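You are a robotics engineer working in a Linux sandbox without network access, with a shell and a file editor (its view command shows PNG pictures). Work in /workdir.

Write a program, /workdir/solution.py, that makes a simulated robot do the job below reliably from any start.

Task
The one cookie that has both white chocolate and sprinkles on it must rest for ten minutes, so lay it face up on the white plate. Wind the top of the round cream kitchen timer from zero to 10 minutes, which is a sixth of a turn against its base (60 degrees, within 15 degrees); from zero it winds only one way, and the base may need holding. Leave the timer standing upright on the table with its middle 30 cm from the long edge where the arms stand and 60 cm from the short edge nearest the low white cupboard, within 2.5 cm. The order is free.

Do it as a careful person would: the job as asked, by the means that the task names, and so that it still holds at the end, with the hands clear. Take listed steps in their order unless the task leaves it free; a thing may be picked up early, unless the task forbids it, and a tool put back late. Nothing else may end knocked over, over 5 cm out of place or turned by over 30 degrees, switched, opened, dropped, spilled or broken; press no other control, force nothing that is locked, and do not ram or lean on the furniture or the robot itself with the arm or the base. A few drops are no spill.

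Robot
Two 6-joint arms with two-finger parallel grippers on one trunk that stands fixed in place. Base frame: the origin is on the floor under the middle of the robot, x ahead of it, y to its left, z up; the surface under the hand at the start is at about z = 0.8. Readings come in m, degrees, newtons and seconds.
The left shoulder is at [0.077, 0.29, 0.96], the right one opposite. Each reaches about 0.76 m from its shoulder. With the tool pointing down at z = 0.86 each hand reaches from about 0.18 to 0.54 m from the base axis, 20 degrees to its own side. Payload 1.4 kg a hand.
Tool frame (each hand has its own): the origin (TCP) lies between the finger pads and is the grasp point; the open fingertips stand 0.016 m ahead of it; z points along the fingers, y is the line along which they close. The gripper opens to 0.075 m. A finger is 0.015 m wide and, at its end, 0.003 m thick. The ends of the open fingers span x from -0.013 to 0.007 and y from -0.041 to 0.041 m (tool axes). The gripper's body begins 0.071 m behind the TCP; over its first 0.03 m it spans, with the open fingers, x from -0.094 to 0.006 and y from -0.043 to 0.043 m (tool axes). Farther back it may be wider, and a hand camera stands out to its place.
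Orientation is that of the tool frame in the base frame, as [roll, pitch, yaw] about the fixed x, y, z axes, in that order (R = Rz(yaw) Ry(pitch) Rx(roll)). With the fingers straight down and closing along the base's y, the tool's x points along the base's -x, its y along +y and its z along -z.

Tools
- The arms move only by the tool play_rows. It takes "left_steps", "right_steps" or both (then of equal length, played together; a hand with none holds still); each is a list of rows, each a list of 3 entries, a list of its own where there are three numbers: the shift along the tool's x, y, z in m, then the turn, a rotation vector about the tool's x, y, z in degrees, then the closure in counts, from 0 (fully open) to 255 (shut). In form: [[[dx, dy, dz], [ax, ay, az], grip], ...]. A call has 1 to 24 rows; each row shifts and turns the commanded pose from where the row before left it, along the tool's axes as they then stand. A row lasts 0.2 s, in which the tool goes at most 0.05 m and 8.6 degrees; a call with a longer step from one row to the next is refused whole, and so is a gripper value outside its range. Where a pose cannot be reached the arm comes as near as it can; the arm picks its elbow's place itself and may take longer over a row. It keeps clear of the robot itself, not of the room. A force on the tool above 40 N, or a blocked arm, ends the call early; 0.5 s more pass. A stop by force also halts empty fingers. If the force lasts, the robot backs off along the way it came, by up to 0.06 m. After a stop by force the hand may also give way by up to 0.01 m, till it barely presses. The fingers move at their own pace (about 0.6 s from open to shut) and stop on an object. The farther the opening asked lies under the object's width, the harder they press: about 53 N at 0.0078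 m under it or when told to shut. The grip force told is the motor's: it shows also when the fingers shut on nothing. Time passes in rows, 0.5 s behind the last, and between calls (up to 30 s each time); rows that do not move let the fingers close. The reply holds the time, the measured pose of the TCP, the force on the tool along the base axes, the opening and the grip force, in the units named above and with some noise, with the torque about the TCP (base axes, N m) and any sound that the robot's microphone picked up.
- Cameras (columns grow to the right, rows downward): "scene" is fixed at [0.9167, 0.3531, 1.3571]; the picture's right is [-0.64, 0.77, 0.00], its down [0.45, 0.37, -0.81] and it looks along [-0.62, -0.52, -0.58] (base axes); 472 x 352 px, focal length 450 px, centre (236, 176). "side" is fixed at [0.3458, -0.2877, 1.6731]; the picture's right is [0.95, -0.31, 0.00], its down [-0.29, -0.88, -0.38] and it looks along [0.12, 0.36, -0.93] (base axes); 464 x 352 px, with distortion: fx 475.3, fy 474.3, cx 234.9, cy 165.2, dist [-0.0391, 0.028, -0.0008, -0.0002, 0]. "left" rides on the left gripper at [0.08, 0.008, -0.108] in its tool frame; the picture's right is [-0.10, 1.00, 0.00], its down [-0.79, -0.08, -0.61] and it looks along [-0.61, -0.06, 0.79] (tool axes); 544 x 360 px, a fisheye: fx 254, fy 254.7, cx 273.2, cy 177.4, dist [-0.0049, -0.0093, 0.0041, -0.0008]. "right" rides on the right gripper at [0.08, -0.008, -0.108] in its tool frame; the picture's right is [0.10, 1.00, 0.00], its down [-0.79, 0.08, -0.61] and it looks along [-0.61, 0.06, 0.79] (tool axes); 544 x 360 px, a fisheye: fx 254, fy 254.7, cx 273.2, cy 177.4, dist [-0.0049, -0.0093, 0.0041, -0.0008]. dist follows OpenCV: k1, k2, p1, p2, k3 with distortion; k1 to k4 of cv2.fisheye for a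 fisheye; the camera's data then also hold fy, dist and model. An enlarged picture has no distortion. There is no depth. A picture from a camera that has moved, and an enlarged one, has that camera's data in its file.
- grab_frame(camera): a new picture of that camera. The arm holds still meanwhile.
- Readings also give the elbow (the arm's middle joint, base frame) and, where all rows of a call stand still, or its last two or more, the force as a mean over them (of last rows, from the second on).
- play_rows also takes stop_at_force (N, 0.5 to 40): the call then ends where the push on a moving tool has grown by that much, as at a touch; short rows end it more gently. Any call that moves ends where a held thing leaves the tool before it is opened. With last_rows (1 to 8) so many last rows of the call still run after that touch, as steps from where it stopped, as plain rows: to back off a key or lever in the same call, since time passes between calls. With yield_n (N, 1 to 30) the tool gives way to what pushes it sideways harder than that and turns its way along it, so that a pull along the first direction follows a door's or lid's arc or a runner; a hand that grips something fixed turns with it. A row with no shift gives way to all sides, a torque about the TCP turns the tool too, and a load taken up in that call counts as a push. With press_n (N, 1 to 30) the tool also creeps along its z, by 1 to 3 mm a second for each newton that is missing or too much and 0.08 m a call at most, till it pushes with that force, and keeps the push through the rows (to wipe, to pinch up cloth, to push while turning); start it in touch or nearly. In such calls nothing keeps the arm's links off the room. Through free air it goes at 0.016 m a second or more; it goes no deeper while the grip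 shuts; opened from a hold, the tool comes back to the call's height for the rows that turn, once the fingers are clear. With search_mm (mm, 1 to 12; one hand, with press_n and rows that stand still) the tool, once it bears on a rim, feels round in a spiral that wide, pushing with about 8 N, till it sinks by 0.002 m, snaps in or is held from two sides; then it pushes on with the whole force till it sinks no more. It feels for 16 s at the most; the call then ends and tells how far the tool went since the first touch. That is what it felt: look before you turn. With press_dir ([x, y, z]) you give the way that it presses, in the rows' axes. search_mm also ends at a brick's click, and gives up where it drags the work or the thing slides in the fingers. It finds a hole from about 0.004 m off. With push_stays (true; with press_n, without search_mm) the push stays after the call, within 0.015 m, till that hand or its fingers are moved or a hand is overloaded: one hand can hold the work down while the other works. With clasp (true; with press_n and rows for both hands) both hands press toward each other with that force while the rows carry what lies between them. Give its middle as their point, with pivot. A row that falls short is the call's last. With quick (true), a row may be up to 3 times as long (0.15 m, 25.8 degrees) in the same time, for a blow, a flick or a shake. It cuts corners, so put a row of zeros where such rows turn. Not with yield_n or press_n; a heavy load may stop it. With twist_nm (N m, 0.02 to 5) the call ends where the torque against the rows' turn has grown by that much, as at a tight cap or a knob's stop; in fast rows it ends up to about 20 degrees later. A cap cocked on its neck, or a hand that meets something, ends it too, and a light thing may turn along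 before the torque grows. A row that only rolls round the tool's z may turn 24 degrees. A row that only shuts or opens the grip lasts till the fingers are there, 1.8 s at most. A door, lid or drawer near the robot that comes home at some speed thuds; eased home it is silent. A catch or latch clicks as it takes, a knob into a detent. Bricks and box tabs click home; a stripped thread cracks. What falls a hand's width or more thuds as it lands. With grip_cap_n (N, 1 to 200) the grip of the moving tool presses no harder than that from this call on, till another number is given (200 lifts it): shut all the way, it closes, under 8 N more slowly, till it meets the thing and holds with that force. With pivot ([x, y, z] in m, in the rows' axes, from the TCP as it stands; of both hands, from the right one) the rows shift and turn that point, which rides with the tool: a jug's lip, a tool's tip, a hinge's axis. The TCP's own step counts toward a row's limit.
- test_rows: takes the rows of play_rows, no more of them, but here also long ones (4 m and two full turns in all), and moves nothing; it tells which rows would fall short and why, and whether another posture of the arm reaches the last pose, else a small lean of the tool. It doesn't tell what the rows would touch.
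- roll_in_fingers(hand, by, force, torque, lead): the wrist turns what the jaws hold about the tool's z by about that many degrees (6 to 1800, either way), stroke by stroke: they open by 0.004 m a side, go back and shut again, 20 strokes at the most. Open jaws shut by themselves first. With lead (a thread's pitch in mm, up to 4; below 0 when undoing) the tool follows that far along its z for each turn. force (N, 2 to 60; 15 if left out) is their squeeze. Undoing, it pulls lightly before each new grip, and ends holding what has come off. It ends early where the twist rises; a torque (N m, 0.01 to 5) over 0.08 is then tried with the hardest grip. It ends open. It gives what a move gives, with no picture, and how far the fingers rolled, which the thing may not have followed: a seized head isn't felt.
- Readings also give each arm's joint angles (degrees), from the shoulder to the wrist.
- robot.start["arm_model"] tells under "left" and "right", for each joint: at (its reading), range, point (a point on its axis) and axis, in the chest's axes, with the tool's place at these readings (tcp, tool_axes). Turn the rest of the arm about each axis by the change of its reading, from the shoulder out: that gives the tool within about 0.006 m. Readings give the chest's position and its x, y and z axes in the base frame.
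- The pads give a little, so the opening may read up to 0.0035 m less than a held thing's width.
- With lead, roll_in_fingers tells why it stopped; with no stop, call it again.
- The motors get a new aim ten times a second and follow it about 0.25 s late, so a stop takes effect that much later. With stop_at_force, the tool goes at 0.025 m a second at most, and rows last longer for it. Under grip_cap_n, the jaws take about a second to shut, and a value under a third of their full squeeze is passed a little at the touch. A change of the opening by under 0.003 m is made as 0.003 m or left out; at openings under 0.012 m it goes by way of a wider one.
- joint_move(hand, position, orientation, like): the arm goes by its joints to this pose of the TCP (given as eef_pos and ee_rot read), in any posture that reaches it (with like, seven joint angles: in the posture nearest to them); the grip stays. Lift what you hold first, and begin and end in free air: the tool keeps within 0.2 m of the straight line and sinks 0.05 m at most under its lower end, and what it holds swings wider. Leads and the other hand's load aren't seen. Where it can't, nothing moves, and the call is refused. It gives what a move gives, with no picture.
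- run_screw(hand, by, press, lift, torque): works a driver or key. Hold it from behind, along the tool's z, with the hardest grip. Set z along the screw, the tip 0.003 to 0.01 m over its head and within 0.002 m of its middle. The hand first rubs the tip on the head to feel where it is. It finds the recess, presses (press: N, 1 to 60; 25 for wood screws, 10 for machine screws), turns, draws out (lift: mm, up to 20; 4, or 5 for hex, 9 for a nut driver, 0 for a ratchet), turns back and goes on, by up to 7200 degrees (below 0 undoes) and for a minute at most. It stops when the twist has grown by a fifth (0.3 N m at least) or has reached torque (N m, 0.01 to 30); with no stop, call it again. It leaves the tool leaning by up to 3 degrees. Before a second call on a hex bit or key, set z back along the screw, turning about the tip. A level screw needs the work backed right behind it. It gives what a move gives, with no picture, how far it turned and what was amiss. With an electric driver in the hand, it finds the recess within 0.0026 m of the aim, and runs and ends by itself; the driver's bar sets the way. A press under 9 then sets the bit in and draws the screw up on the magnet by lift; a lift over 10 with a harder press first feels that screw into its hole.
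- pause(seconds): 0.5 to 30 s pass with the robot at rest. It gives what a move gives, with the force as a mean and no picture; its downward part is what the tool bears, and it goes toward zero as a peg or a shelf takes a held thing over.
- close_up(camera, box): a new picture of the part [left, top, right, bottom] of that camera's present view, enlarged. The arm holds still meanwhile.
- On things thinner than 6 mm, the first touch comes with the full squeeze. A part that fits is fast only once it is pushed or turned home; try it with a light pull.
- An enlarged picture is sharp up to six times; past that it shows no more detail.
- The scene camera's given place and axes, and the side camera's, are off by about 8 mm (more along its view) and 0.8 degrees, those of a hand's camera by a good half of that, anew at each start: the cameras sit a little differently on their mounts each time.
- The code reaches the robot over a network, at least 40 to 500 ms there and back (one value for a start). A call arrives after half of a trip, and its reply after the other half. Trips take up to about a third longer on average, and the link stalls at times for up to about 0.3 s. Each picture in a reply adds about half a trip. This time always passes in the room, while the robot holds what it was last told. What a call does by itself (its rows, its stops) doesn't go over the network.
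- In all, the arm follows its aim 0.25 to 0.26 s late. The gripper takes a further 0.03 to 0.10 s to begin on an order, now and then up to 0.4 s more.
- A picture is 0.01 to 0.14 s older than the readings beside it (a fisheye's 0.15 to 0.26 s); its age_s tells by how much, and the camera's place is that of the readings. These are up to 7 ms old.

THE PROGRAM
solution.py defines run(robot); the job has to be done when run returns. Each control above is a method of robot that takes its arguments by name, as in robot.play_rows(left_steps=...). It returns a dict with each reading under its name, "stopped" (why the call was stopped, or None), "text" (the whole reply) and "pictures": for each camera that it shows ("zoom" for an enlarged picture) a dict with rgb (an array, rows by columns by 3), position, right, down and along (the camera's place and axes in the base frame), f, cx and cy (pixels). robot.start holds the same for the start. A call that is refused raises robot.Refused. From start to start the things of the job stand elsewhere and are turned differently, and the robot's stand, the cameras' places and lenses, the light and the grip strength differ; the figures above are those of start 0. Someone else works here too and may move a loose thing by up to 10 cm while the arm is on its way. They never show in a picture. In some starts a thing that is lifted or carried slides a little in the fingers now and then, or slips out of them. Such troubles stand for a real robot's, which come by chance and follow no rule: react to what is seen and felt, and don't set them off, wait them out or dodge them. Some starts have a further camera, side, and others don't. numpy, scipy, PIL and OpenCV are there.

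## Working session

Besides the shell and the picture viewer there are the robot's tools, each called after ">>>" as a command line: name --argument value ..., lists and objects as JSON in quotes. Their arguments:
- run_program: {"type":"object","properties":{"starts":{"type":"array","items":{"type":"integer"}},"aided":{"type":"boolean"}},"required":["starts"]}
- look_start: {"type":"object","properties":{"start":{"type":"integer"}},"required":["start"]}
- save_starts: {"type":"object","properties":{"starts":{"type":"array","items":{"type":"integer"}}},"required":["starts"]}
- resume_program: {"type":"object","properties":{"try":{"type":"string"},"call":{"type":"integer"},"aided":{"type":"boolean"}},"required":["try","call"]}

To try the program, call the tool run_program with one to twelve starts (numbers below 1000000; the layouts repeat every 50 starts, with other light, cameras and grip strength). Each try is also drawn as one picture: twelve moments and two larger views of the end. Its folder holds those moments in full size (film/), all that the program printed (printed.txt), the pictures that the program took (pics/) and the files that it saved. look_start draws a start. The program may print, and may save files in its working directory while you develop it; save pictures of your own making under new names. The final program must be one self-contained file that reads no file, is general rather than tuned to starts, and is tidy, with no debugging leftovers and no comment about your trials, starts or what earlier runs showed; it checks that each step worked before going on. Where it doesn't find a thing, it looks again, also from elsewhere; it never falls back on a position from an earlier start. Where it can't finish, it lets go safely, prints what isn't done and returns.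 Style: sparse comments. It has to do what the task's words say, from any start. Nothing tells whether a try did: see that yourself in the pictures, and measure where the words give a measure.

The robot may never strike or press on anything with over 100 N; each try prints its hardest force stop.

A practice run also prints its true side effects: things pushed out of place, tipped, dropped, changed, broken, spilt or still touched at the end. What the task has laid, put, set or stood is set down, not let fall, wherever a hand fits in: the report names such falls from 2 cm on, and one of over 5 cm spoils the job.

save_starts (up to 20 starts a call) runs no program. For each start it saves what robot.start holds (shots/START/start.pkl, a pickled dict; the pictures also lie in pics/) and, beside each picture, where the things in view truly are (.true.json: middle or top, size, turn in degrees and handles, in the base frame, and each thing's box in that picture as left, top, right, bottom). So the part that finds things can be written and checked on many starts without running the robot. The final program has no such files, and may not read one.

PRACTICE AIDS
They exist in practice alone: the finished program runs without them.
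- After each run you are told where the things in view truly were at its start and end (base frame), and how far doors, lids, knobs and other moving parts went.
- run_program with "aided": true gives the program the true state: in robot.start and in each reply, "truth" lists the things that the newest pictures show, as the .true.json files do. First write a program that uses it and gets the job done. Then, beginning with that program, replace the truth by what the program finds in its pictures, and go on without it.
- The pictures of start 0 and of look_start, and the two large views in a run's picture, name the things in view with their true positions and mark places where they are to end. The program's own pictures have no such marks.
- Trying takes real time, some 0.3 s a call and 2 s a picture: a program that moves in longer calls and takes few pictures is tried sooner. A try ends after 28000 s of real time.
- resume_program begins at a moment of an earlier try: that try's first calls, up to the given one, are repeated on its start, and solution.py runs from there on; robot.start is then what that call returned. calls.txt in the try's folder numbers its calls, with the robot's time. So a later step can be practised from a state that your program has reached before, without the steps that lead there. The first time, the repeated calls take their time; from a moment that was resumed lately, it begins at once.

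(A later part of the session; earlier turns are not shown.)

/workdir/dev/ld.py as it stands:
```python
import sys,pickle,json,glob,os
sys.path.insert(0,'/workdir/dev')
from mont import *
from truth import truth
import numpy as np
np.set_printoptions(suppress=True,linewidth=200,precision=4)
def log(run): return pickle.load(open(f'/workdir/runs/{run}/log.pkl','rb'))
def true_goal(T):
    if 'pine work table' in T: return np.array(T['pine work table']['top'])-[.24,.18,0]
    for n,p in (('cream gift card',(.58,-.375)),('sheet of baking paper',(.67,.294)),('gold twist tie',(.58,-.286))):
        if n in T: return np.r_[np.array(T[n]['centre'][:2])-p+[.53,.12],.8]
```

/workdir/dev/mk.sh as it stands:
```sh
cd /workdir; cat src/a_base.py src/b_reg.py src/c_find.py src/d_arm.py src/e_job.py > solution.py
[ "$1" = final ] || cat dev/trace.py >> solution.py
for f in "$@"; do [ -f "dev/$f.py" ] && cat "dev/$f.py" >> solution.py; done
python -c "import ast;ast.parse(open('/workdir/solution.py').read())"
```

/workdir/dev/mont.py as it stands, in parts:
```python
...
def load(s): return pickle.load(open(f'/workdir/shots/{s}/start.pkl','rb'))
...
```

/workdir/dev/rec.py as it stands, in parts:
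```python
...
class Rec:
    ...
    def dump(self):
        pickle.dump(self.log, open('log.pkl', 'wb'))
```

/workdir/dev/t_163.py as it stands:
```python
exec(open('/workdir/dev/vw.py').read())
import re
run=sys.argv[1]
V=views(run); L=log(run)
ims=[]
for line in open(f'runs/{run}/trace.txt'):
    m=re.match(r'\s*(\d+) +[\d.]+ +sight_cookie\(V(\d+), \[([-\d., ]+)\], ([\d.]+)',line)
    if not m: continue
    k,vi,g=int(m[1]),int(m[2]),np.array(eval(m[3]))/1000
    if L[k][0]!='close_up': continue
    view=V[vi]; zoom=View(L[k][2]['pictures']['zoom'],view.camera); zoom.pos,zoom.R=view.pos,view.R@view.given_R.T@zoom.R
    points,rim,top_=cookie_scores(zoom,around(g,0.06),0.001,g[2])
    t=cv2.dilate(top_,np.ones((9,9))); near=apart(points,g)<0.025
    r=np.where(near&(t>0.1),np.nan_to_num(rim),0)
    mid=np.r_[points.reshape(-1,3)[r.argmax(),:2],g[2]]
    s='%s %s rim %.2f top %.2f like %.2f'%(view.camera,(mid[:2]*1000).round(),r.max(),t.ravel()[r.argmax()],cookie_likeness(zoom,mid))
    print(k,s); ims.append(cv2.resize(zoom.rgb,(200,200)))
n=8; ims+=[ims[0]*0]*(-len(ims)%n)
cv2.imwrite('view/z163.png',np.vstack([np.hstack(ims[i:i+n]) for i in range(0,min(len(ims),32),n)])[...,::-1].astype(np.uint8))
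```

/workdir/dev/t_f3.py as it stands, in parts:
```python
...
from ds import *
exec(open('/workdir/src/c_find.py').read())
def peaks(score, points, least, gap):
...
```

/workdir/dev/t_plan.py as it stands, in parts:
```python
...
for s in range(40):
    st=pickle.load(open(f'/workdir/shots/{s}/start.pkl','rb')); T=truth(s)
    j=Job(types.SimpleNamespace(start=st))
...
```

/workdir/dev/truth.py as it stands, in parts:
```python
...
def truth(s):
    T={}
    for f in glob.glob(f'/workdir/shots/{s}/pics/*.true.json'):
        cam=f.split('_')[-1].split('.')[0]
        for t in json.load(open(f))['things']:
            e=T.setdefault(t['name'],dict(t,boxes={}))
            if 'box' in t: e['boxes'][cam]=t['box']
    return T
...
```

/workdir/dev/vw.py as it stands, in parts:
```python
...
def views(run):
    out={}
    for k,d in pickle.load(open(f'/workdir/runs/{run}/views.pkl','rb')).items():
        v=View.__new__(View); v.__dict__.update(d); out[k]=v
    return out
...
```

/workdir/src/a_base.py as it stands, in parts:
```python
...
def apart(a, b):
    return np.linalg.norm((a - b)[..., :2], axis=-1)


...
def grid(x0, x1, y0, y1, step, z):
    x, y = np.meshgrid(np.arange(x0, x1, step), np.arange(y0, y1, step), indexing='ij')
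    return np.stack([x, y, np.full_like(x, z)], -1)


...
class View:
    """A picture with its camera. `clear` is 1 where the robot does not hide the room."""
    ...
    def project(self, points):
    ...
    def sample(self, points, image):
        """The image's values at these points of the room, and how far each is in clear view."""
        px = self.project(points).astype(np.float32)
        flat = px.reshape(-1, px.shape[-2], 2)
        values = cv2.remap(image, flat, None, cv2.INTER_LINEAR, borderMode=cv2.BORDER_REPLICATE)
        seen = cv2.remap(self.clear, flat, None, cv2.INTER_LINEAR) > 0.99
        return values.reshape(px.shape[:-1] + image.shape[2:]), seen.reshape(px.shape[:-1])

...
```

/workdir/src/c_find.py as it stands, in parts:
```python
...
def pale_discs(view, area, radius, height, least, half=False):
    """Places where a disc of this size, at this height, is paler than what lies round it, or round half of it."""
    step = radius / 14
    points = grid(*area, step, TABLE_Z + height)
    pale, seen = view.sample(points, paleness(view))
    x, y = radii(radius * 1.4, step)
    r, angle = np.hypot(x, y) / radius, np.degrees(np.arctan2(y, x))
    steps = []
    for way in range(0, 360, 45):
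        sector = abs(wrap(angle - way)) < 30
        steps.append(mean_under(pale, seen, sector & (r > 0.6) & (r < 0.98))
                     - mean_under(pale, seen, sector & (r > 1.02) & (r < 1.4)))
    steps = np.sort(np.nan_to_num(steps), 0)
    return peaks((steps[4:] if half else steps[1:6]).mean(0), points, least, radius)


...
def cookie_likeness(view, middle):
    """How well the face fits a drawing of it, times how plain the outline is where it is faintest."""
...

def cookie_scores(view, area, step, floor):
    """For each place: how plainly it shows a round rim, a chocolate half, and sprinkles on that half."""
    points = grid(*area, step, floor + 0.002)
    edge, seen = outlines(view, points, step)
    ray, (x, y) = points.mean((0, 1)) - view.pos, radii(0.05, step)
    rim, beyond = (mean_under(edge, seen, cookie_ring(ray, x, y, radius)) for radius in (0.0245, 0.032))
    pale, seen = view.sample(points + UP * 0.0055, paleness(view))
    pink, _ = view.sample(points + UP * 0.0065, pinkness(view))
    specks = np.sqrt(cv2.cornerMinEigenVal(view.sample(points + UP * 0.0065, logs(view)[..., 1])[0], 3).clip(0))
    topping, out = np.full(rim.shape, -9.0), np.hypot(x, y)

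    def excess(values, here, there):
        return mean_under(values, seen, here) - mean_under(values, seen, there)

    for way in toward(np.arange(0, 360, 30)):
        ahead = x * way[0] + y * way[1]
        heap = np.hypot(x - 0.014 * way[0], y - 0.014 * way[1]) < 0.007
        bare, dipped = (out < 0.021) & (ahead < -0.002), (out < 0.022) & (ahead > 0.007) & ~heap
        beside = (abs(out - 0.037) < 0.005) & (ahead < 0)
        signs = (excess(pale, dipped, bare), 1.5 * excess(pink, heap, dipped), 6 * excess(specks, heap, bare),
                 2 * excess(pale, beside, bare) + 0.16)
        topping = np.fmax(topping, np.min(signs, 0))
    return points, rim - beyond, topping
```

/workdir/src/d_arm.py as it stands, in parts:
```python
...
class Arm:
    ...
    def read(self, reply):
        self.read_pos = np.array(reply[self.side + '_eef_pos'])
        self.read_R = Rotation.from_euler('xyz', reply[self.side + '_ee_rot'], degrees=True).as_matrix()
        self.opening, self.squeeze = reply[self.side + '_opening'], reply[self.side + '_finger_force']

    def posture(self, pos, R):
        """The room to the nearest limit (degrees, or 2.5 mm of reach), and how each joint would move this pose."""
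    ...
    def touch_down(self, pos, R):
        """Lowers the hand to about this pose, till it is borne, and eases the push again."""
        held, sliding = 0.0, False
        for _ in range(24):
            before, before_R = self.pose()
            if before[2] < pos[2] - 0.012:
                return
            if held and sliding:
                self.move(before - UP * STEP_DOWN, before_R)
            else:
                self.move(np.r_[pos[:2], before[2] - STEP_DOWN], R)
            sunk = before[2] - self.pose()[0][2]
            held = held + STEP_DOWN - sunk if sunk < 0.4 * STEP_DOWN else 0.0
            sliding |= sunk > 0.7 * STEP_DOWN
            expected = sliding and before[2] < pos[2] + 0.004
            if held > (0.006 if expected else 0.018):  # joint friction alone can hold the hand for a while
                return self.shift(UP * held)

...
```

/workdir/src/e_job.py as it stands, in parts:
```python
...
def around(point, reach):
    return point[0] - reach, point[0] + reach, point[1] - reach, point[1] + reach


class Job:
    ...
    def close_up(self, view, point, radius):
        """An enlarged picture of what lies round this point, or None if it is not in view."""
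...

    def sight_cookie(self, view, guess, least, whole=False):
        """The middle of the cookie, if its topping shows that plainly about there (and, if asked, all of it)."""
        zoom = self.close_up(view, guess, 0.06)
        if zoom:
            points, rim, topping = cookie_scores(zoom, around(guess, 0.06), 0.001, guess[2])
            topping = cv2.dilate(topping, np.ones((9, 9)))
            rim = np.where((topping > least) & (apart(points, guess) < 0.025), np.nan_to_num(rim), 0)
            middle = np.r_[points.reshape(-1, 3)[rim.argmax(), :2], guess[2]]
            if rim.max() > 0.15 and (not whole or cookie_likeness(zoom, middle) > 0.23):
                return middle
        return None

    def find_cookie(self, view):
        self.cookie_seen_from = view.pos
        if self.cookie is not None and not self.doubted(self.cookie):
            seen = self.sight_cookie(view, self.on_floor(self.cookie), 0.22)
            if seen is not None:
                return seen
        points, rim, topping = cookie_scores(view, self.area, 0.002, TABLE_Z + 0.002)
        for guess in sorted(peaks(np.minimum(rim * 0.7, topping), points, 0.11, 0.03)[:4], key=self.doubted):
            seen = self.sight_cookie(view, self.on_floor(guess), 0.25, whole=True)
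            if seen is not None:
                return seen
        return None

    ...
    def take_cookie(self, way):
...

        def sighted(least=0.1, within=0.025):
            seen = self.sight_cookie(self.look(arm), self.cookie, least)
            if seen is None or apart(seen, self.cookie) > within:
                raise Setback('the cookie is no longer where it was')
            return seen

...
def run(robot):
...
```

```bash
cd /workdir && cat > dev/t_ng12.py <<'EOF'
exec(open('/workdir/dev/vw.py').read())
import re, multiprocessing as mp
cv2.setNumThreads(1)
def V(d):
    v=View.__new__(View); v.__dict__.update(d)
    if getattr(v,'clear',None) is None or v.clear.shape!=v.rgb.shape[:2]: v.clear=np.ones(v.rgb.shape[:2],np.float32)
    return v
def score(zoom,g):
    points,rim,top_=cookie_scores(zoom,around(g,0.06),0.001,g[2])
    t=cv2.dilate(top_,np.ones((9,9))); near=apart(points,g)<0.025
    r=np.where(near&(t>0.1),np.nan_to_num(rim),0)
    if r.max()<=0.15: return None
    mid=np.r_[points.reshape(-1,3)[r.argmax(),:2],g[2]]
    return mid,float(r.max()),float(t.ravel()[r.argmax()]),float(cookie_likeness(zoom,mid))
def one(run):
    s=int(run.split('start')[1]); out=[]
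    ck=np.array(truth(s%50)['sprinkled dipped cookie']['centre']); goal=true_goal(truth(s%50))
    if os.path.exists(f'runs/{run}/neg.pkl'):
        g,area,Z=pickle.load(open(f'runs/{run}/neg.pkl','rb'))
        Z=[(V(d),q) for d,q in Z if q is not None]
    else:
        Vs=views(run); L=log(run); Z=[]
        for line in open(f'runs/{run}/trace.txt'):
            if 'lay_cookie' in line: break
            m=re.match(r'\s*(\d+) +[\d.]+ +sight_cookie\(V(\d+), \[([-\d., ]+)\], 0.250',line)
            if not m: continue
            k,vi,g=int(m[1]),int(m[2]),np.array(eval(m[3]))/1000
            if L[k][0]!='close_up': continue
            view=Vs[vi]; zoom=View(L[k][2]['pictures']['zoom'],view.camera); zoom.pos,zoom.R=view.pos,view.R@view.given_R.T@zoom.R
            Z.append((zoom,g))
    for z,g in Z:
        r=score(z,g)
        if r: out.append((run,z.camera,bool(apart(r[0],ck)<0.03),((r[0]-goal)[:2]*1000).round().tolist(),*r[1:],cv2.resize(z.rgb,(120,120))))
    return out
runs=[os.path.basename(d) for d in sorted(glob.glob('runs/05[5-7]*')+glob.glob('runs/06[35-9]*')+glob.glob('runs/07[0156]*')) if os.path.exists(d+'/neg.pkl') or os.path.exists(d+'/views.pkl')]
with mp.get_context('fork').Pool(2) as p: R=sum(p.map(one,runs,1),[])
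pickle.dump(R,open('dev/rows12.pkl','wb'))
EOF
time python dev/t_ng12.py; cat > dev/t_ng13.py <<'EOF'
import pickle,numpy as np
R=pickle.load(open('/workdir/dev/rows12.pkl','rb'))
f=lambda r:'%s %s %s rim %.2f top %.2f like %.2f'%(r[0],r[1],r[3],*r[4:7])
print('neg',sum(not r[2] for r in R)); [print(' ',f(r)) for r in sorted([r for r in R if not r[2]],key=lambda r:-r[6])[:22]]
S=[r for r in R if r[2] and r[1]=='scene']; print('scene',len(S)); [print(' ',f(r)) for r in sorted(S,key=lambda r:r[5])[:10]]; print(' --'); [print(' ',f(r)) for r in sorted(S,key=lambda r:r[6])[:6]]
H=np.array([r[4:7] for r in R if r[2] and r[1]!='scene']); print('hand',len(H),np.percentile(H,[5,25,50,75],axis=0).round(2))
EOF
python dev/t_ng13.py
```

```text
neg 153
  066_start35 right [270.0, -295.0] rim 0.18 top 0.13 like 0.27
  066_start173 scene [316.0, -257.0] rim 0.26 top 0.13 like 0.27
  066_start101 scene [343.0, -280.0] rim 0.18 top 0.22 like 0.25
  066_start101 scene [125.0, 117.0] rim 0.18 top 0.18 like 0.21
  066_start101 right [126.0, 117.0] rim 0.15 top 0.16 like 0.21
  066_start71 scene [159.0, 118.0] rim 0.16 top 0.12 like 0.20
  065_start212 left [-12.0, -106.0] rim 0.18 top 0.10 like 0.19
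  066_start209 scene [334.0, -339.0] rim 0.18 top 0.11 like 0.18
  066_start65 right [127.0, 98.0] rim 0.22 top 0.47 like 0.17
  066_start101 right [123.0, 97.0] rim 0.23 top 0.51 like 0.17
  076_start163 right [256.0, -299.0] rim 0.17 top 0.13 like 0.17
  066_start101 scene [122.0, 96.0] rim 0.26 top 0.52 like 0.17
  066_start65 scene [128.0, 97.0] rim 0.23 top 0.24 like 0.17
  066_start101 right [125.0, 94.0] rim 0.21 top 0.37 like 0.16
  066_start65 right [128.0, 118.0] rim 0.16 top 0.16 like 0.16
  066_start105 scene [335.0, -354.0] rim 0.15 top 0.11 like 0.15
  066_start152 right [130.0, 116.0] rim 0.18 top 0.16 like 0.14
  066_start35 right [121.0, 99.0] rim 0.19 top 0.41 like 0.14
  066_start209 scene [133.0, 111.0] rim 0.16 top 0.33 like 0.14
  066_start152 right [130.0, 116.0] rim 0.16 top 0.17 like 0.14
  076_start163 right [124.0, 97.0] rim 0.26 top 0.40 like 0.14
  066_start35 left [121.0, 98.0] rim 0.21 top 0.19 like 0.14
scene 67
  065_start212 scene [-156.0, -223.0] rim 0.26 top 0.12 like 0.08
  067_start212 scene [-156.0, -223.0] rim 0.27 top 0.14 like 0.09
  067_start212 scene [-156.0, -223.0] rim 0.28 top 0.15 like 0.09
  076_start163 scene [-15.0, -174.0] rim 0.38 top 0.18 like 0.47
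  076_start163 scene [-15.0, -174.0] rim 0.38 top 0.18 like 0.47
  076_start163 scene [-15.0, -174.0] rim 0.38 top 0.18 like 0.46
  076_start164 scene [-154.0, -163.0] rim 0.45 top 0.28 like 0.51
  069_start128 scene [-126.0, -170.0] rim 0.24 top 0.29 like 0.07
  076_start155 scene [-70.0, -375.0] rim 0.50 top 0.31 like 0.55
  066_start35 scene [-89.0, -278.0] rim 0.44 top 0.32 like 0.45
 --
  069_start128 scene [-126.0, -170.0] rim 0.24 top 0.29 like 0.07
  065_start212 scene [-156.0, -223.0] rim 0.26 top 0.12 like 0.08
  067_start212 scene [-156.0, -223.0] rim 0.27 top 0.14 like 0.09
  067_start212 scene [-156.0, -223.0] rim 0.28 top 0.15 like 0.09
  066_start101 scene [-161.0, -299.0] rim 0.33 top 0.43 like 0.35
  066_start178 scene [-129.0, -169.0] rim 0.32 top 0.44 like 0.38
hand 67 [[0.25 0.13 0.  ]
 [0.3  0.29 0.23]
 [0.34 0.35 0.35]
 [0.42 0.39 0.5 ]]
real	4m4.046s
user	6m24.853s
sys	0m24.002s
```

```bash
cd /workdir && ls shots | sort -n | tr '\n' ' '; du -sh shots runs; df -h . | tail -1; cat >> dev/t_163.py <<'EOF'
EOF
cat > dev/t_sg.py <<'EOF'
exec(open('/workdir/dev/vw.py').read())
import re,inspect
src=open('/workdir/src/c_find.py').read(); src=src[src.index('def cookie_scores'):]
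src=src.replace('cookie_scores','signs_of').replace("        topping = np.fmax(topping, np.min(signs, 0))","        ALL.append(np.array(signs))").replace("    points = grid","    ALL=[]\n    points = grid").replace("return points, rim - beyond, topping","return points, np.array(ALL)")
exec(src)
run=sys.argv[1]
V=views(run); L=log(run)
for line in open(f'runs/{run}/trace.txt'):
    m=re.match(r'\s*(\d+) +[\d.]+ +sight_cookie\(V(\d+), \[([-\d., ]+)\], ([\d.]+)',line)
    if not m: continue
    k,vi,g=int(m[1]),int(m[2]),np.array(eval(m[3]))/1000
    if L[k][0]!='close_up' or apart(g,np.array([.514,-.055,0]))>0.03: continue
    view=V[vi]; zoom=View(L[k][2]['pictures']['zoom'],view.camera); zoom.pos,zoom.R=view.pos,view.R@view.given_R.T@zoom.R
    points,A=signs_of(zoom,around(g,0.06),0.001,g[2])
    near=apart(points,np.array([.514,-.055,0]))<0.005
    B=A[:,:,near]; t=np.nan_to_num(B[:,:3].min(1),nan=-9); w,i=np.unravel_index(t.argmax(),t.shape)
    print(k,view.camera,w*30,B[w,:,i].round(2))
EOF
python dev/t_sg.py 076_start163
```

```text
0 1 2 3 4 5 6 7 8 9 10 11 12 13 14 15 16 17 18 19 20 21 22 23 24 25 26 27 28 29 30 31 32 33 34 35 36 37 38 39 100 101 102 103 104 105 106 107 108 109 110 111 112 113 114 115 116 117 118 119 120 121 122 123 124 125 126 127 128 129 130 131 132 133 134 135 136 137 138 139 150 151 152 153 154 155 156 157 158 159 160 161 162 163 164 165 166 167 168 169 170 171 172 173 174 175 176 177 178 179 180 181 182 183 184 185 186 187 188 189 200 201 202 203 204 205 206 207 208 209 210 211 212 213 214 215 216 217 218 219 220 221 222 445M	shots
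23G	runs
/dev/vda        252G   26G   56G  32% /
27 scene 180 [0.22 0.27 0.46 0.22]
33 left 180 [0.15 0.18 0.63 0.22]
38 left 180 [0.18 0.2  0.52 0.21]
43 left 0 [nan nan nan nan]
48 right 180 [ 0.11  0.18  0.72 -0.09]
53 right 180 [0.14 0.15 0.49 0.23]
60 right 180 [0.16 0.21 0.68 0.25]
63 scene 180 [0.22 0.26 0.43 0.22]
70 left 180 [ 0.14  0.15  0.58 -0.01]
75 left 180 [0.17 0.19 0.52 0.18]
80 left 180 [0.31 0.31 1.03 0.27]
85 right 180 [0.1  0.12 0.58 0.04]
90 right 180 [0.12 0.2  0.59 0.24]
95 right 180 [0.1  0.11 0.55 0.19]
98 scene 180 [0.22 0.26 0.43 0.22]
103 left 180 [0.14 0.14 0.62 0.22]
109 left 180 [0.18 0.19 0.59 0.2 ]
119 right 180 [0.11 0.2  0.71 0.17]
123 right 180 [0.12 0.14 0.49 0.21]
128 right 0 [nan nan nan nan]
```

>>> save_starts --starts '[200,201,202,204,205,206,207,208,210,211,213,214,215,216,217,218,219,220,221,222]'

```text
shots/200: start.pkl, pics/000_scene.true.json, pics/000_right.true.json, pics/000_left.true.json, pics/000_side.true.json
shots/201: start.pkl, pics/000_scene.true.json, pics/000_right.true.json, pics/000_left.true.json, pics/000_side.true.json
shots/202: start.pkl, pics/000_scene.true.json, pics/000_right.true.json, pics/000_left.true.json, pics/000_side.true.json
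shots/204: start.pkl, pics/000_scene.true.json, pics/000_right.true.json, pics/000_left.true.json, pics/000_side.true.json
shots/205: start.pkl, pics/000_scene.true.json, pics/000_right.true.json, pics/000_left.true.json, pics/000_side.true.json
shots/206: start.pkl, pics/000_scene.true.json, pics/000_right.true.json, pics/000_left.true.json, pics/000_side.true.json
shots/207: start.pkl, pics/000_scene.true.json, pics/000_right.true.json, pics/000_left.true.json, pics/000_side.true.json
shots/208: start.pkl, pics/000_scene.true.json, pics/000_right.true.json, pics/000_left.true.json, pics/000_side.true.json
shots/210: start.pkl, pics/000_scene.true.json, pics/000_right.true.json, pics/000_left.true.json, pics/000_side.true.json
shots/211: start.pkl, pics/000_scene.true.json, pics/000_right.true.json, pics/000_left.true.json, pics/000_side.true.json
shots/213: start.pkl, pics/000_scene.true.json, pics/000_right.true.json, pics/000_left.true.json, pics/000_side.true.json
shots/214: start.pkl, pics/000_scene.true.json, pics/000_right.true.json, pics/000_left.true.json, pics/000_side.true.json
shots/215: start.pkl, pics/000_scene.true.json, pics/000_right.true.json, pics/000_left.true.json, pics/000_side.true.json
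shots/216: start.pkl, pics/000_scene.true.json, pics/000_right.true.json, pics/000_left.true.json, pics/000_side.true.json
shots/217: start.pkl, pics/000_scene.true.json, pics/000_right.true.json, pics/000_left.true.json, pics/000_side.true.json
shots/218: start.pkl, pics/000_scene.true.json, pics/000_right.true.json, pics/000_left.true.json, pics/000_side.true.json
shots/219: start.pkl, pics/000_scene.true.json, pics/000_right.true.json, pics/000_left.true.json, pics/000_side.true.json
shots/220: start.pkl, pics/000_scene.true.json, pics/000_right.true.json, pics/000_left.true.json, pics/000_side.true.json
shots/221: start.pkl, pics/000_scene.true.json, pics/000_right.true.json, pics/000_left.true.json, pics/000_side.true.json
shots/222: start.pkl, pics/000_scene.true.json, pics/000_right.true.json, pics/000_left.true.json, pics/000_side.true.json
```

>>> save_starts --starts '[223,224,225,226,227,228,229,230,231,232,233,234,235,236,237,238,239,250,251,252]'

```text
shots/223: start.pkl, pics/000_scene.true.json, pics/000_right.true.json, pics/000_left.true.json, pics/000_side.true.json
shots/224: start.pkl, pics/000_scene.true.json, pics/000_right.true.json, pics/000_left.true.json, pics/000_side.true.json
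shots/225: start.pkl, pics/000_scene.true.json, pics/000_right.true.json, pics/000_left.true.json, pics/000_side.true.json
shots/226: start.pkl, pics/000_scene.true.json, pics/000_right.true.json, pics/000_left.true.json, pics/000_side.true.json
shots/227: start.pkl, pics/000_scene.true.json, pics/000_right.true.json, pics/000_left.true.json, pics/000_side.true.json
shots/228: start.pkl, pics/000_scene.true.json, pics/000_right.true.json, pics/000_left.true.json, pics/000_side.true.json
shots/229: start.pkl, pics/000_scene.true.json, pics/000_right.true.json, pics/000_left.true.json, pics/000_side.true.json
shots/230: start.pkl, pics/000_scene.true.json, pics/000_right.true.json, pics/000_left.true.json, pics/000_side.true.json
shots/231: start.pkl, pics/000_scene.true.json, pics/000_right.true.json, pics/000_left.true.json, pics/000_side.true.json
shots/232: start.pkl, pics/000_scene.true.json, pics/000_right.true.json, pics/000_left.true.json, pics/000_side.true.json
shots/233: start.pkl, pics/000_scene.true.json, pics/000_right.true.json, pics/000_left.true.json, pics/000_side.true.json
shots/234: start.pkl, pics/000_scene.true.json, pics/000_right.true.json, pics/000_left.true.json, pics/000_side.true.json
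shots/235: start.pkl, pics/000_scene.true.json, pics/000_right.true.json, pics/000_left.true.json, pics/000_side.true.json
shots/236: start.pkl, pics/000_scene.true.json, pics/000_right.true.json, pics/000_left.true.json, pics/000_side.true.json
shots/237: start.pkl, pics/000_scene.true.json, pics/000_right.true.json, pics/000_left.true.json, pics/000_side.true.json
shots/238: start.pkl, pics/000_scene.true.json, pics/000_right.true.json, pics/000_left.true.json, pics/000_side.true.json
shots/239: start.pkl, pics/000_scene.true.json, pics/000_right.true.json, pics/000_left.true.json, pics/000_side.true.json
shots/250: start.pkl, pics/000_scene.true.json, pics/000_right.true.json, pics/000_left.true.json, pics/000_side.true.json
shots/251: start.pkl, pics/000_scene.true.json, pics/000_right.true.json, pics/000_left.true.json, pics/000_side.true.json
shots/252: start.pkl, pics/000_scene.true.json, pics/000_right.true.json, pics/000_left.true.json, pics/000_side.true.json
```

>>> save_starts --starts '[253,254,255,256,257,258,259,260,261,262,263,264,265,266,267,268,269,270,271,272]'

```text
shots/253: start.pkl, pics/000_scene.true.json, pics/000_right.true.json, pics/000_left.true.json, pics/000_side.true.json
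shots/254: start.pkl, pics/000_scene.true.json, pics/000_right.true.json, pics/000_left.true.json, pics/000_side.true.json
shots/255: start.pkl, pics/000_scene.true.json, pics/000_right.true.json, pics/000_left.true.json, pics/000_side.true.json
shots/256: start.pkl, pics/000_scene.true.json, pics/000_right.true.json, pics/000_left.true.json, pics/000_side.true.json
shots/257: start.pkl, pics/000_scene.true.json, pics/000_right.true.json, pics/000_left.true.json, pics/000_side.true.json
shots/258: start.pkl, pics/000_scene.true.json, pics/000_right.true.json, pics/000_left.true.json, pics/000_side.true.json
shots/259: start.pkl, pics/000_scene.true.json, pics/000_right.true.json, pics/000_left.true.json, pics/000_side.true.json
shots/260: start.pkl, pics/000_scene.true.json, pics/000_right.true.json, pics/000_left.true.json, pics/000_side.true.json
shots/261: start.pkl, pics/000_scene.true.json, pics/000_right.true.json, pics/000_left.true.json, pics/000_side.true.json
shots/262: start.pkl, pics/000_scene.true.json, pics/000_right.true.json, pics/000_left.true.json, pics/000_side.true.json
shots/263: start.pkl, pics/000_scene.true.json, pics/000_right.true.json, pics/000_left.true.json, pics/000_side.true.json
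shots/264: start.pkl, pics/000_scene.true.json, pics/000_right.true.json, pics/000_left.true.json, pics/000_side.true.json
shots/265: start.pkl, pics/000_scene.true.json, pics/000_right.true.json, pics/000_left.true.json, pics/000_side.true.json
shots/266: start.pkl, pics/000_scene.true.json, pics/000_right.true.json, pics/000_left.true.json, pics/000_side.true.json
shots/267: start.pkl, pics/000_scene.true.json, pics/000_right.true.json, pics/000_left.true.json, pics/000_side.true.json
shots/268: start.pkl, pics/000_scene.true.json, pics/000_right.true.json, pics/000_left.true.json, pics/000_side.true.json
shots/269: start.pkl, pics/000_scene.true.json, pics/000_right.true.json, pics/000_left.true.json, pics/000_side.true.json
shots/270: start.pkl, pics/000_scene.true.json, pics/000_right.true.json, pics/000_left.true.json, pics/000_side.true.json
shots/271: start.pkl, pics/000_scene.true.json, pics/000_right.true.json, pics/000_left.true.json, pics/000_side.true.json
shots/272: start.pkl, pics/000_scene.true.json, pics/000_right.true.json, pics/000_left.true.json, pics/000_side.true.json
```

>>> save_starts --starts '[273,274,275,276,277,278,279,280,281,282,283,284,285,286,287,288,289,300,301,302]'

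```text
shots/273: start.pkl, pics/000_scene.true.json, pics/000_right.true.json, pics/000_left.true.json, pics/000_side.true.json
shots/274: start.pkl, pics/000_scene.true.json, pics/000_right.true.json, pics/000_left.true.json, pics/000_side.true.json
shots/275: start.pkl, pics/000_scene.true.json, pics/000_right.true.json, pics/000_left.true.json, pics/000_side.true.json
shots/276: start.pkl, pics/000_scene.true.json, pics/000_right.true.json, pics/000_left.true.json, pics/000_side.true.json
shots/277: start.pkl, pics/000_scene.true.json, pics/000_right.true.json, pics/000_left.true.json, pics/000_side.true.json
shots/278: start.pkl, pics/000_scene.true.json, pics/000_right.true.json, pics/000_left.true.json, pics/000_side.true.json
shots/279: start.pkl, pics/000_scene.true.json, pics/000_right.true.json, pics/000_left.true.json, pics/000_side.true.json
shots/280: start.pkl, pics/000_scene.true.json, pics/000_right.true.json, pics/000_left.true.json, pics/000_side.true.json
shots/281: start.pkl, pics/000_scene.true.json, pics/000_right.true.json, pics/000_left.true.json, pics/000_side.true.json
shots/282: start.pkl, pics/000_scene.true.json, pics/000_right.true.json, pics/000_left.true.json, pics/000_side.true.json
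shots/283: start.pkl, pics/000_scene.true.json, pics/000_right.true.json, pics/000_left.true.json, pics/000_side.true.json
shots/284: start.pkl, pics/000_scene.true.json, pics/000_right.true.json, pics/000_left.true.json, pics/000_side.true.json
shots/285: start.pkl, pics/000_scene.true.json, pics/000_right.true.json, pics/000_left.true.json, pics/000_side.true.json
shots/286: start.pkl, pics/000_scene.true.json, pics/000_right.true.json, pics/000_left.true.json, pics/000_side.true.json
shots/287: start.pkl, pics/000_scene.true.json, pics/000_right.true.json, pics/000_left.true.json, pics/000_side.true.json
shots/288: start.pkl, pics/000_scene.true.json, pics/000_right.true.json, pics/000_left.true.json, pics/000_side.true.json
shots/289: start.pkl, pics/000_scene.true.json, pics/000_right.true.json, pics/000_left.true.json, pics/000_side.true.json
shots/300: start.pkl, pics/000_scene.true.json, pics/000_right.true.json, pics/000_left.true.json, pics/000_side.true.json
shots/301: start.pkl, pics/000_scene.true.json, pics/000_right.true.json, pics/000_left.true.json, pics/000_side.true.json
shots/302: start.pkl, pics/000_scene.true.json, pics/000_right.true.json, pics/000_left.true.json, pics/000_side.true.json
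```

>>> save_starts --starts '[303,304,305,306,307,308,309,310,311,312,313,314,315,316,317,318,319,320,321,322]'

```text
shots/303: start.pkl, pics/000_scene.true.json, pics/000_right.true.json, pics/000_left.true.json, pics/000_side.true.json
shots/304: start.pkl, pics/000_scene.true.json, pics/000_right.true.json, pics/000_left.true.json, pics/000_side.true.json
shots/305: start.pkl, pics/000_scene.true.json, pics/000_right.true.json, pics/000_left.true.json, pics/000_side.true.json
shots/306: start.pkl, pics/000_scene.true.json, pics/000_right.true.json, pics/000_left.true.json, pics/000_side.true.json
shots/307: start.pkl, pics/000_scene.true.json, pics/000_right.true.json, pics/000_left.true.json, pics/000_side.true.json
shots/308: start.pkl, pics/000_scene.true.json, pics/000_right.true.json, pics/000_left.true.json, pics/000_side.true.json
shots/309: start.pkl, pics/000_scene.true.json, pics/000_right.true.json, pics/000_left.true.json, pics/000_side.true.json
shots/310: start.pkl, pics/000_scene.true.json, pics/000_right.true.json, pics/000_left.true.json, pics/000_side.true.json
shots/311: start.pkl, pics/000_scene.true.json, pics/000_right.true.json, pics/000_left.true.json, pics/000_side.true.json
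shots/312: start.pkl, pics/000_scene.true.json, pics/000_right.true.json, pics/000_left.true.json, pics/000_side.true.json
shots/313: start.pkl, pics/000_scene.true.json, pics/000_right.true.json, pics/000_left.true.json, pics/000_side.true.json
shots/314: start.pkl, pics/000_scene.true.json, pics/000_right.true.json, pics/000_left.true.json, pics/000_side.true.json
shots/315: start.pkl, pics/000_scene.true.json, pics/000_right.true.json, pics/000_left.true.json, pics/000_side.true.json
shots/316: start.pkl, pics/000_scene.true.json, pics/000_right.true.json, pics/000_left.true.json, pics/000_side.true.json
shots/317: start.pkl, pics/000_scene.true.json, pics/000_right.true.json, pics/000_left.true.json, pics/000_side.true.json
shots/318: start.pkl, pics/000_scene.true.json, pics/000_right.true.json, pics/000_left.true.json, pics/000_side.true.json
shots/319: start.pkl, pics/000_scene.true.json, pics/000_right.true.json, pics/000_left.true.json, pics/000_side.true.json
shots/320: start.pkl, pics/000_scene.true.json, pics/000_right.true.json, pics/000_left.true.json, pics/000_side.true.json
shots/321: start.pkl, pics/000_scene.true.json, pics/000_right.true.json, pics/000_left.true.json, pics/000_side.true.json
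shots/322: start.pkl, pics/000_scene.true.json, pics/000_right.true.json, pics/000_left.true.json, pics/000_side.true.json
```

>>> save_starts --starts '[323,324,325,326,327,328,329,330,331,332,333,334,335,336,337,338,339,363,413,463]'

```text
shots/323: start.pkl, pics/000_scene.true.json, pics/000_right.true.json, pics/000_left.true.json, pics/000_side.true.json
shots/324: start.pkl, pics/000_scene.true.json, pics/000_right.true.json, pics/000_left.true.json, pics/000_side.true.json
shots/325: start.pkl, pics/000_scene.true.json, pics/000_right.true.json, pics/000_left.true.json, pics/000_side.true.json
shots/326: start.pkl, pics/000_scene.true.json, pics/000_right.true.json, pics/000_left.true.json, pics/000_side.true.json
shots/327: start.pkl, pics/000_scene.true.json, pics/000_right.true.json, pics/000_left.true.json, pics/000_side.true.json
shots/328: start.pkl, pics/000_scene.true.json, pics/000_right.true.json, pics/000_left.true.json, pics/000_side.true.json
shots/329: start.pkl, pics/000_scene.true.json, pics/000_right.true.json, pics/000_left.true.json, pics/000_side.true.json
shots/330: start.pkl, pics/000_scene.true.json, pics/000_right.true.json, pics/000_left.true.json, pics/000_side.true.json
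shots/331: start.pkl, pics/000_scene.true.json, pics/000_right.true.json, pics/000_left.true.json, pics/000_side.true.json
shots/332: start.pkl, pics/000_scene.true.json, pics/000_right.true.json, pics/000_left.true.json, pics/000_side.true.json
shots/333: start.pkl, pics/000_scene.true.json, pics/000_right.true.json, pics/000_left.true.json, pics/000_side.true.json
shots/334: start.pkl, pics/000_scene.true.json, pics/000_right.true.json, pics/000_left.true.json, pics/000_side.true.json
shots/335: start.pkl, pics/000_scene.true.json, pics/000_right.true.json, pics/000_left.true.json, pics/000_side.true.json
shots/336: start.pkl, pics/000_scene.true.json, pics/000_right.true.json, pics/000_left.true.json, pics/000_side.true.json
shots/337: start.pkl, pics/000_scene.true.json, pics/000_right.true.json, pics/000_left.true.json, pics/000_side.true.json
shots/338: start.pkl, pics/000_scene.true.json, pics/000_right.true.json, pics/000_left.true.json, pics/000_side.true.json
shots/339: start.pkl, pics/000_scene.true.json, pics/000_right.true.json, pics/000_left.true.json, pics/000_side.true.json
shots/363: start.pkl, pics/000_scene.true.json, pics/000_right.true.json, pics/000_left.true.json, pics/000_side.true.json
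shots/413: start.pkl, pics/000_scene.true.json, pics/000_right.true.json, pics/000_left.true.json, pics/000_side.true.json
shots/463: start.pkl, pics/000_scene.true.json, pics/000_right.true.json, pics/000_left.true.json, pics/000_side.true.json
```

```bash
cd /workdir && cat > dev/t_light.py <<'EOF'
exec(open('/workdir/dev/vw.py').read())
rows=[]
for s in sorted(int(d) for d in os.listdir('shots')):
    d=pickle.load(open(f'shots/{s}/start.pkl','rb')); v=View(d['pictures']['scene'],'scene'); v.clear=np.ones(v.rgb.shape[:2],np.float32)
    T=truth(s); T=T if 'sprinkled dipped cookie' in T else truth(s%50)
    c=np.array(T['sprinkled dipped cookie']['centre']); c[2]=.8
    points,rim,top_=cookie_scores(v,around(c,0.08),0.002,0.802)
    sc=np.where(apart(points,c)<0.025,np.nan_to_num(np.minimum(rim*.7,top_)),0); i=np.unravel_index(sc.argmax(),sc.shape)
    col,_=v.sample(grid(*around(c,0.04),0.002,.8),v.rgb.astype(np.float32))
    u,w=v.project(c).astype(int); t=cv2.resize(np.pad(v.rgb,((40,40),(40,40),(0,0)))[w+12:w+68,u+12:u+68],(140,140),interpolation=cv2.INTER_CUBIC)
    rows.append((s,sc.max(),top_[i],np.median(col.reshape(-1,3),0),t))
print(len(rows))
def show(tag,R):
    print(tag,[(r[0],round(float(r[1]),2),round(float(r[2]),2),r[3].astype(int).tolist()) for r in R])
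    out=[]
    for r in R:
        t=r[4].copy(); cv2.putText(t,str(r[0]),(2,14),0,.5,(0,0,255),1); out.append(t)
    return np.hstack(out)
im=np.vstack([show('weak',sorted(rows,key=lambda r:r[1])[:10]),show('weak2',sorted(rows,key=lambda r:r[1])[10:20]),show('bright',sorted(rows,key=lambda r:-r[3][1])[:10]),show('dark',sorted(rows,key=lambda r:r[3][1])[:10])])
cv2.imwrite('view/light.png',im[...,::-1])
EOF
python dev/t_light.py
```

```text
243
weak [(324, 0.07, 0.07, [219, 174, 110]), (314, 0.07, 0.12, [186, 154, 104]), (28, 0.08, 0.08, [204, 165, 117]), (317, 0.09, 0.22, [168, 149, 102]), (15, 0.1, 0.18, [209, 170, 114]), (169, 0.11, 0.11, [249, 194, 126]), (10, 0.13, 0.15, [217, 172, 114]), (276, 0.13, 0.13, [169, 131, 80]), (287, 0.13, 0.13, [226, 188, 118]), (121, 0.14, 0.14, [223, 178, 115])]
weak2 [(270, 0.15, 0.15, [205, 174, 122]), (164, 0.15, 0.15, [241, 218, 160]), (329, 0.15, 0.15, [168, 136, 85]), (163, 0.16, 0.16, [243, 225, 162]), (32, 0.16, 0.16, [230, 179, 114]), (257, 0.16, 0.16, [225, 205, 158]), (225, 0.17, 0.17, [243, 206, 142]), (167, 0.17, 0.17, [150, 124, 81]), (229, 0.17, 0.17, [192, 153, 99]), (107, 0.18, 0.18, [202, 162, 105])]
bright [(163, 0.16, 0.16, [243, 225, 162]), (164, 0.15, 0.15, [241, 218, 160]), (34, 0.25, 0.26, [252, 216, 144]), (18, 0.21, 0.21, [253, 211, 133]), (215, 0.22, 0.24, [249, 208, 135]), (252, 0.23, 0.23, [250, 207, 124]), (114, 0.25, 0.26, [249, 207, 145]), (225, 0.17, 0.17, [243, 206, 142]), (257, 0.16, 0.16, [225, 205, 158]), (26, 0.22, 0.22, [250, 203, 138])]
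dark [(310, 0.27, 0.27, [137, 105, 63]), (201, 0.3, 0.3, [149, 120, 74]), (167, 0.17, 0.17, [150, 124, 81]), (2, 0.25, 0.28, [151, 124, 79]), (256, 0.25, 0.25, [167, 126, 75]), (218, 0.21, 0.21, [166, 128, 74]), (276, 0.13, 0.13, [169, 131, 80]), (277, 0.25, 0.28, [160, 132, 86]), (221, 0.24, 0.27, [164, 135, 94]), (110, 0.24, 0.24, [167, 135, 86])]
```

View /workdir/view/light.png

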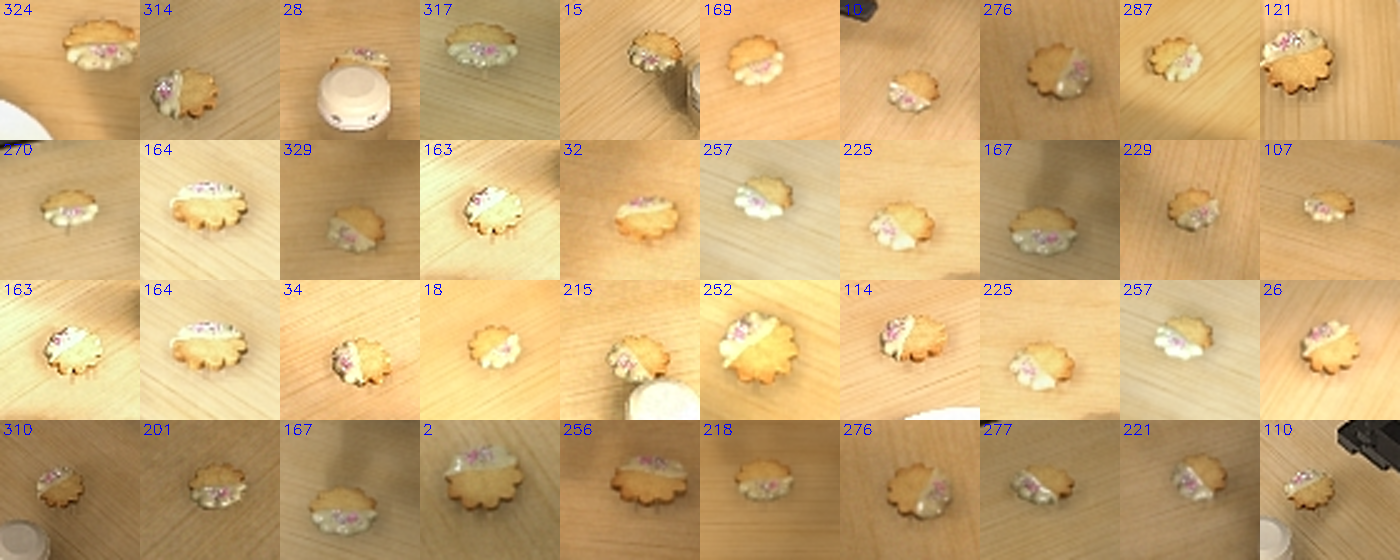

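```bash
cd /workdir && python - <<'EOF'
p='src/e_job.py'; s=open(p).read()
def rep(a,b):
    global s
    assert s.count(a)==1,(a,s.count(a))
    s=s.replace(a,b)
old=s[s.index('    def sight_cookie('):s.index('    def find_cookie(')]
rep(old,'''    def sight_cookie(self, view, guess, plain, like=0.0):
        """The middle of the cookie, if about there its topping is that plain and its whole face that like."""
        zoom = self.close_up(view, guess, 0.06)
        if zoom:
            points, rim, topping = cookie_scores(zoom, around(guess, 0.06), 0.001, guess[2])
            topping = cv2.dilate(topping, np.ones((9, 9)))
            for plain, like in ((plain, like), (0.1, 0.33)):  # glare bleaches the topping but leaves the pattern
                fits = np.where((topping > plain) & (apart(points, guess) < 0.025), np.nan_to_num(rim), 0)
                middle = np.r_[points.reshape(-1, 3)[fits.argmax(), :2], guess[2]]
                if fits.max() > 0.15 and (not like or cookie_likeness(zoom, middle) > like):
                    return middle
        return None

''')
rep("0.25, whole=True)","0.25, 0.23)")
rep("def sighted(least=0.1, within=0.025):","def sighted(plain=0.1, within=0.025):")
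rep("self.cookie, least)","self.cookie, plain)")
open(p,'w').write(s)
p='src/d_arm.py'; s=open(p).read()
rep("""reply[self.side + '_finger_force']
""","""reply[self.side + '_finger_force']
        self.support = reply[self.side + '_wrist_force'][2]
""")
rep("""            if held > (0.006 if expected else 0.018):  # joint friction alone can hold the hand for a while
""","""            if self.support > 8 or held > (0.006 if expected else 0.018):  # joint friction holds it for a while too
""")
open(p,'w').write(s)
EOF
sh dev/mk.sh; awk 'length>120' src/*.py; rm -f dev/tiles.pkl; python dev/t_sq2.py >/dev/null 2>&1
```

```text
(no output)
```

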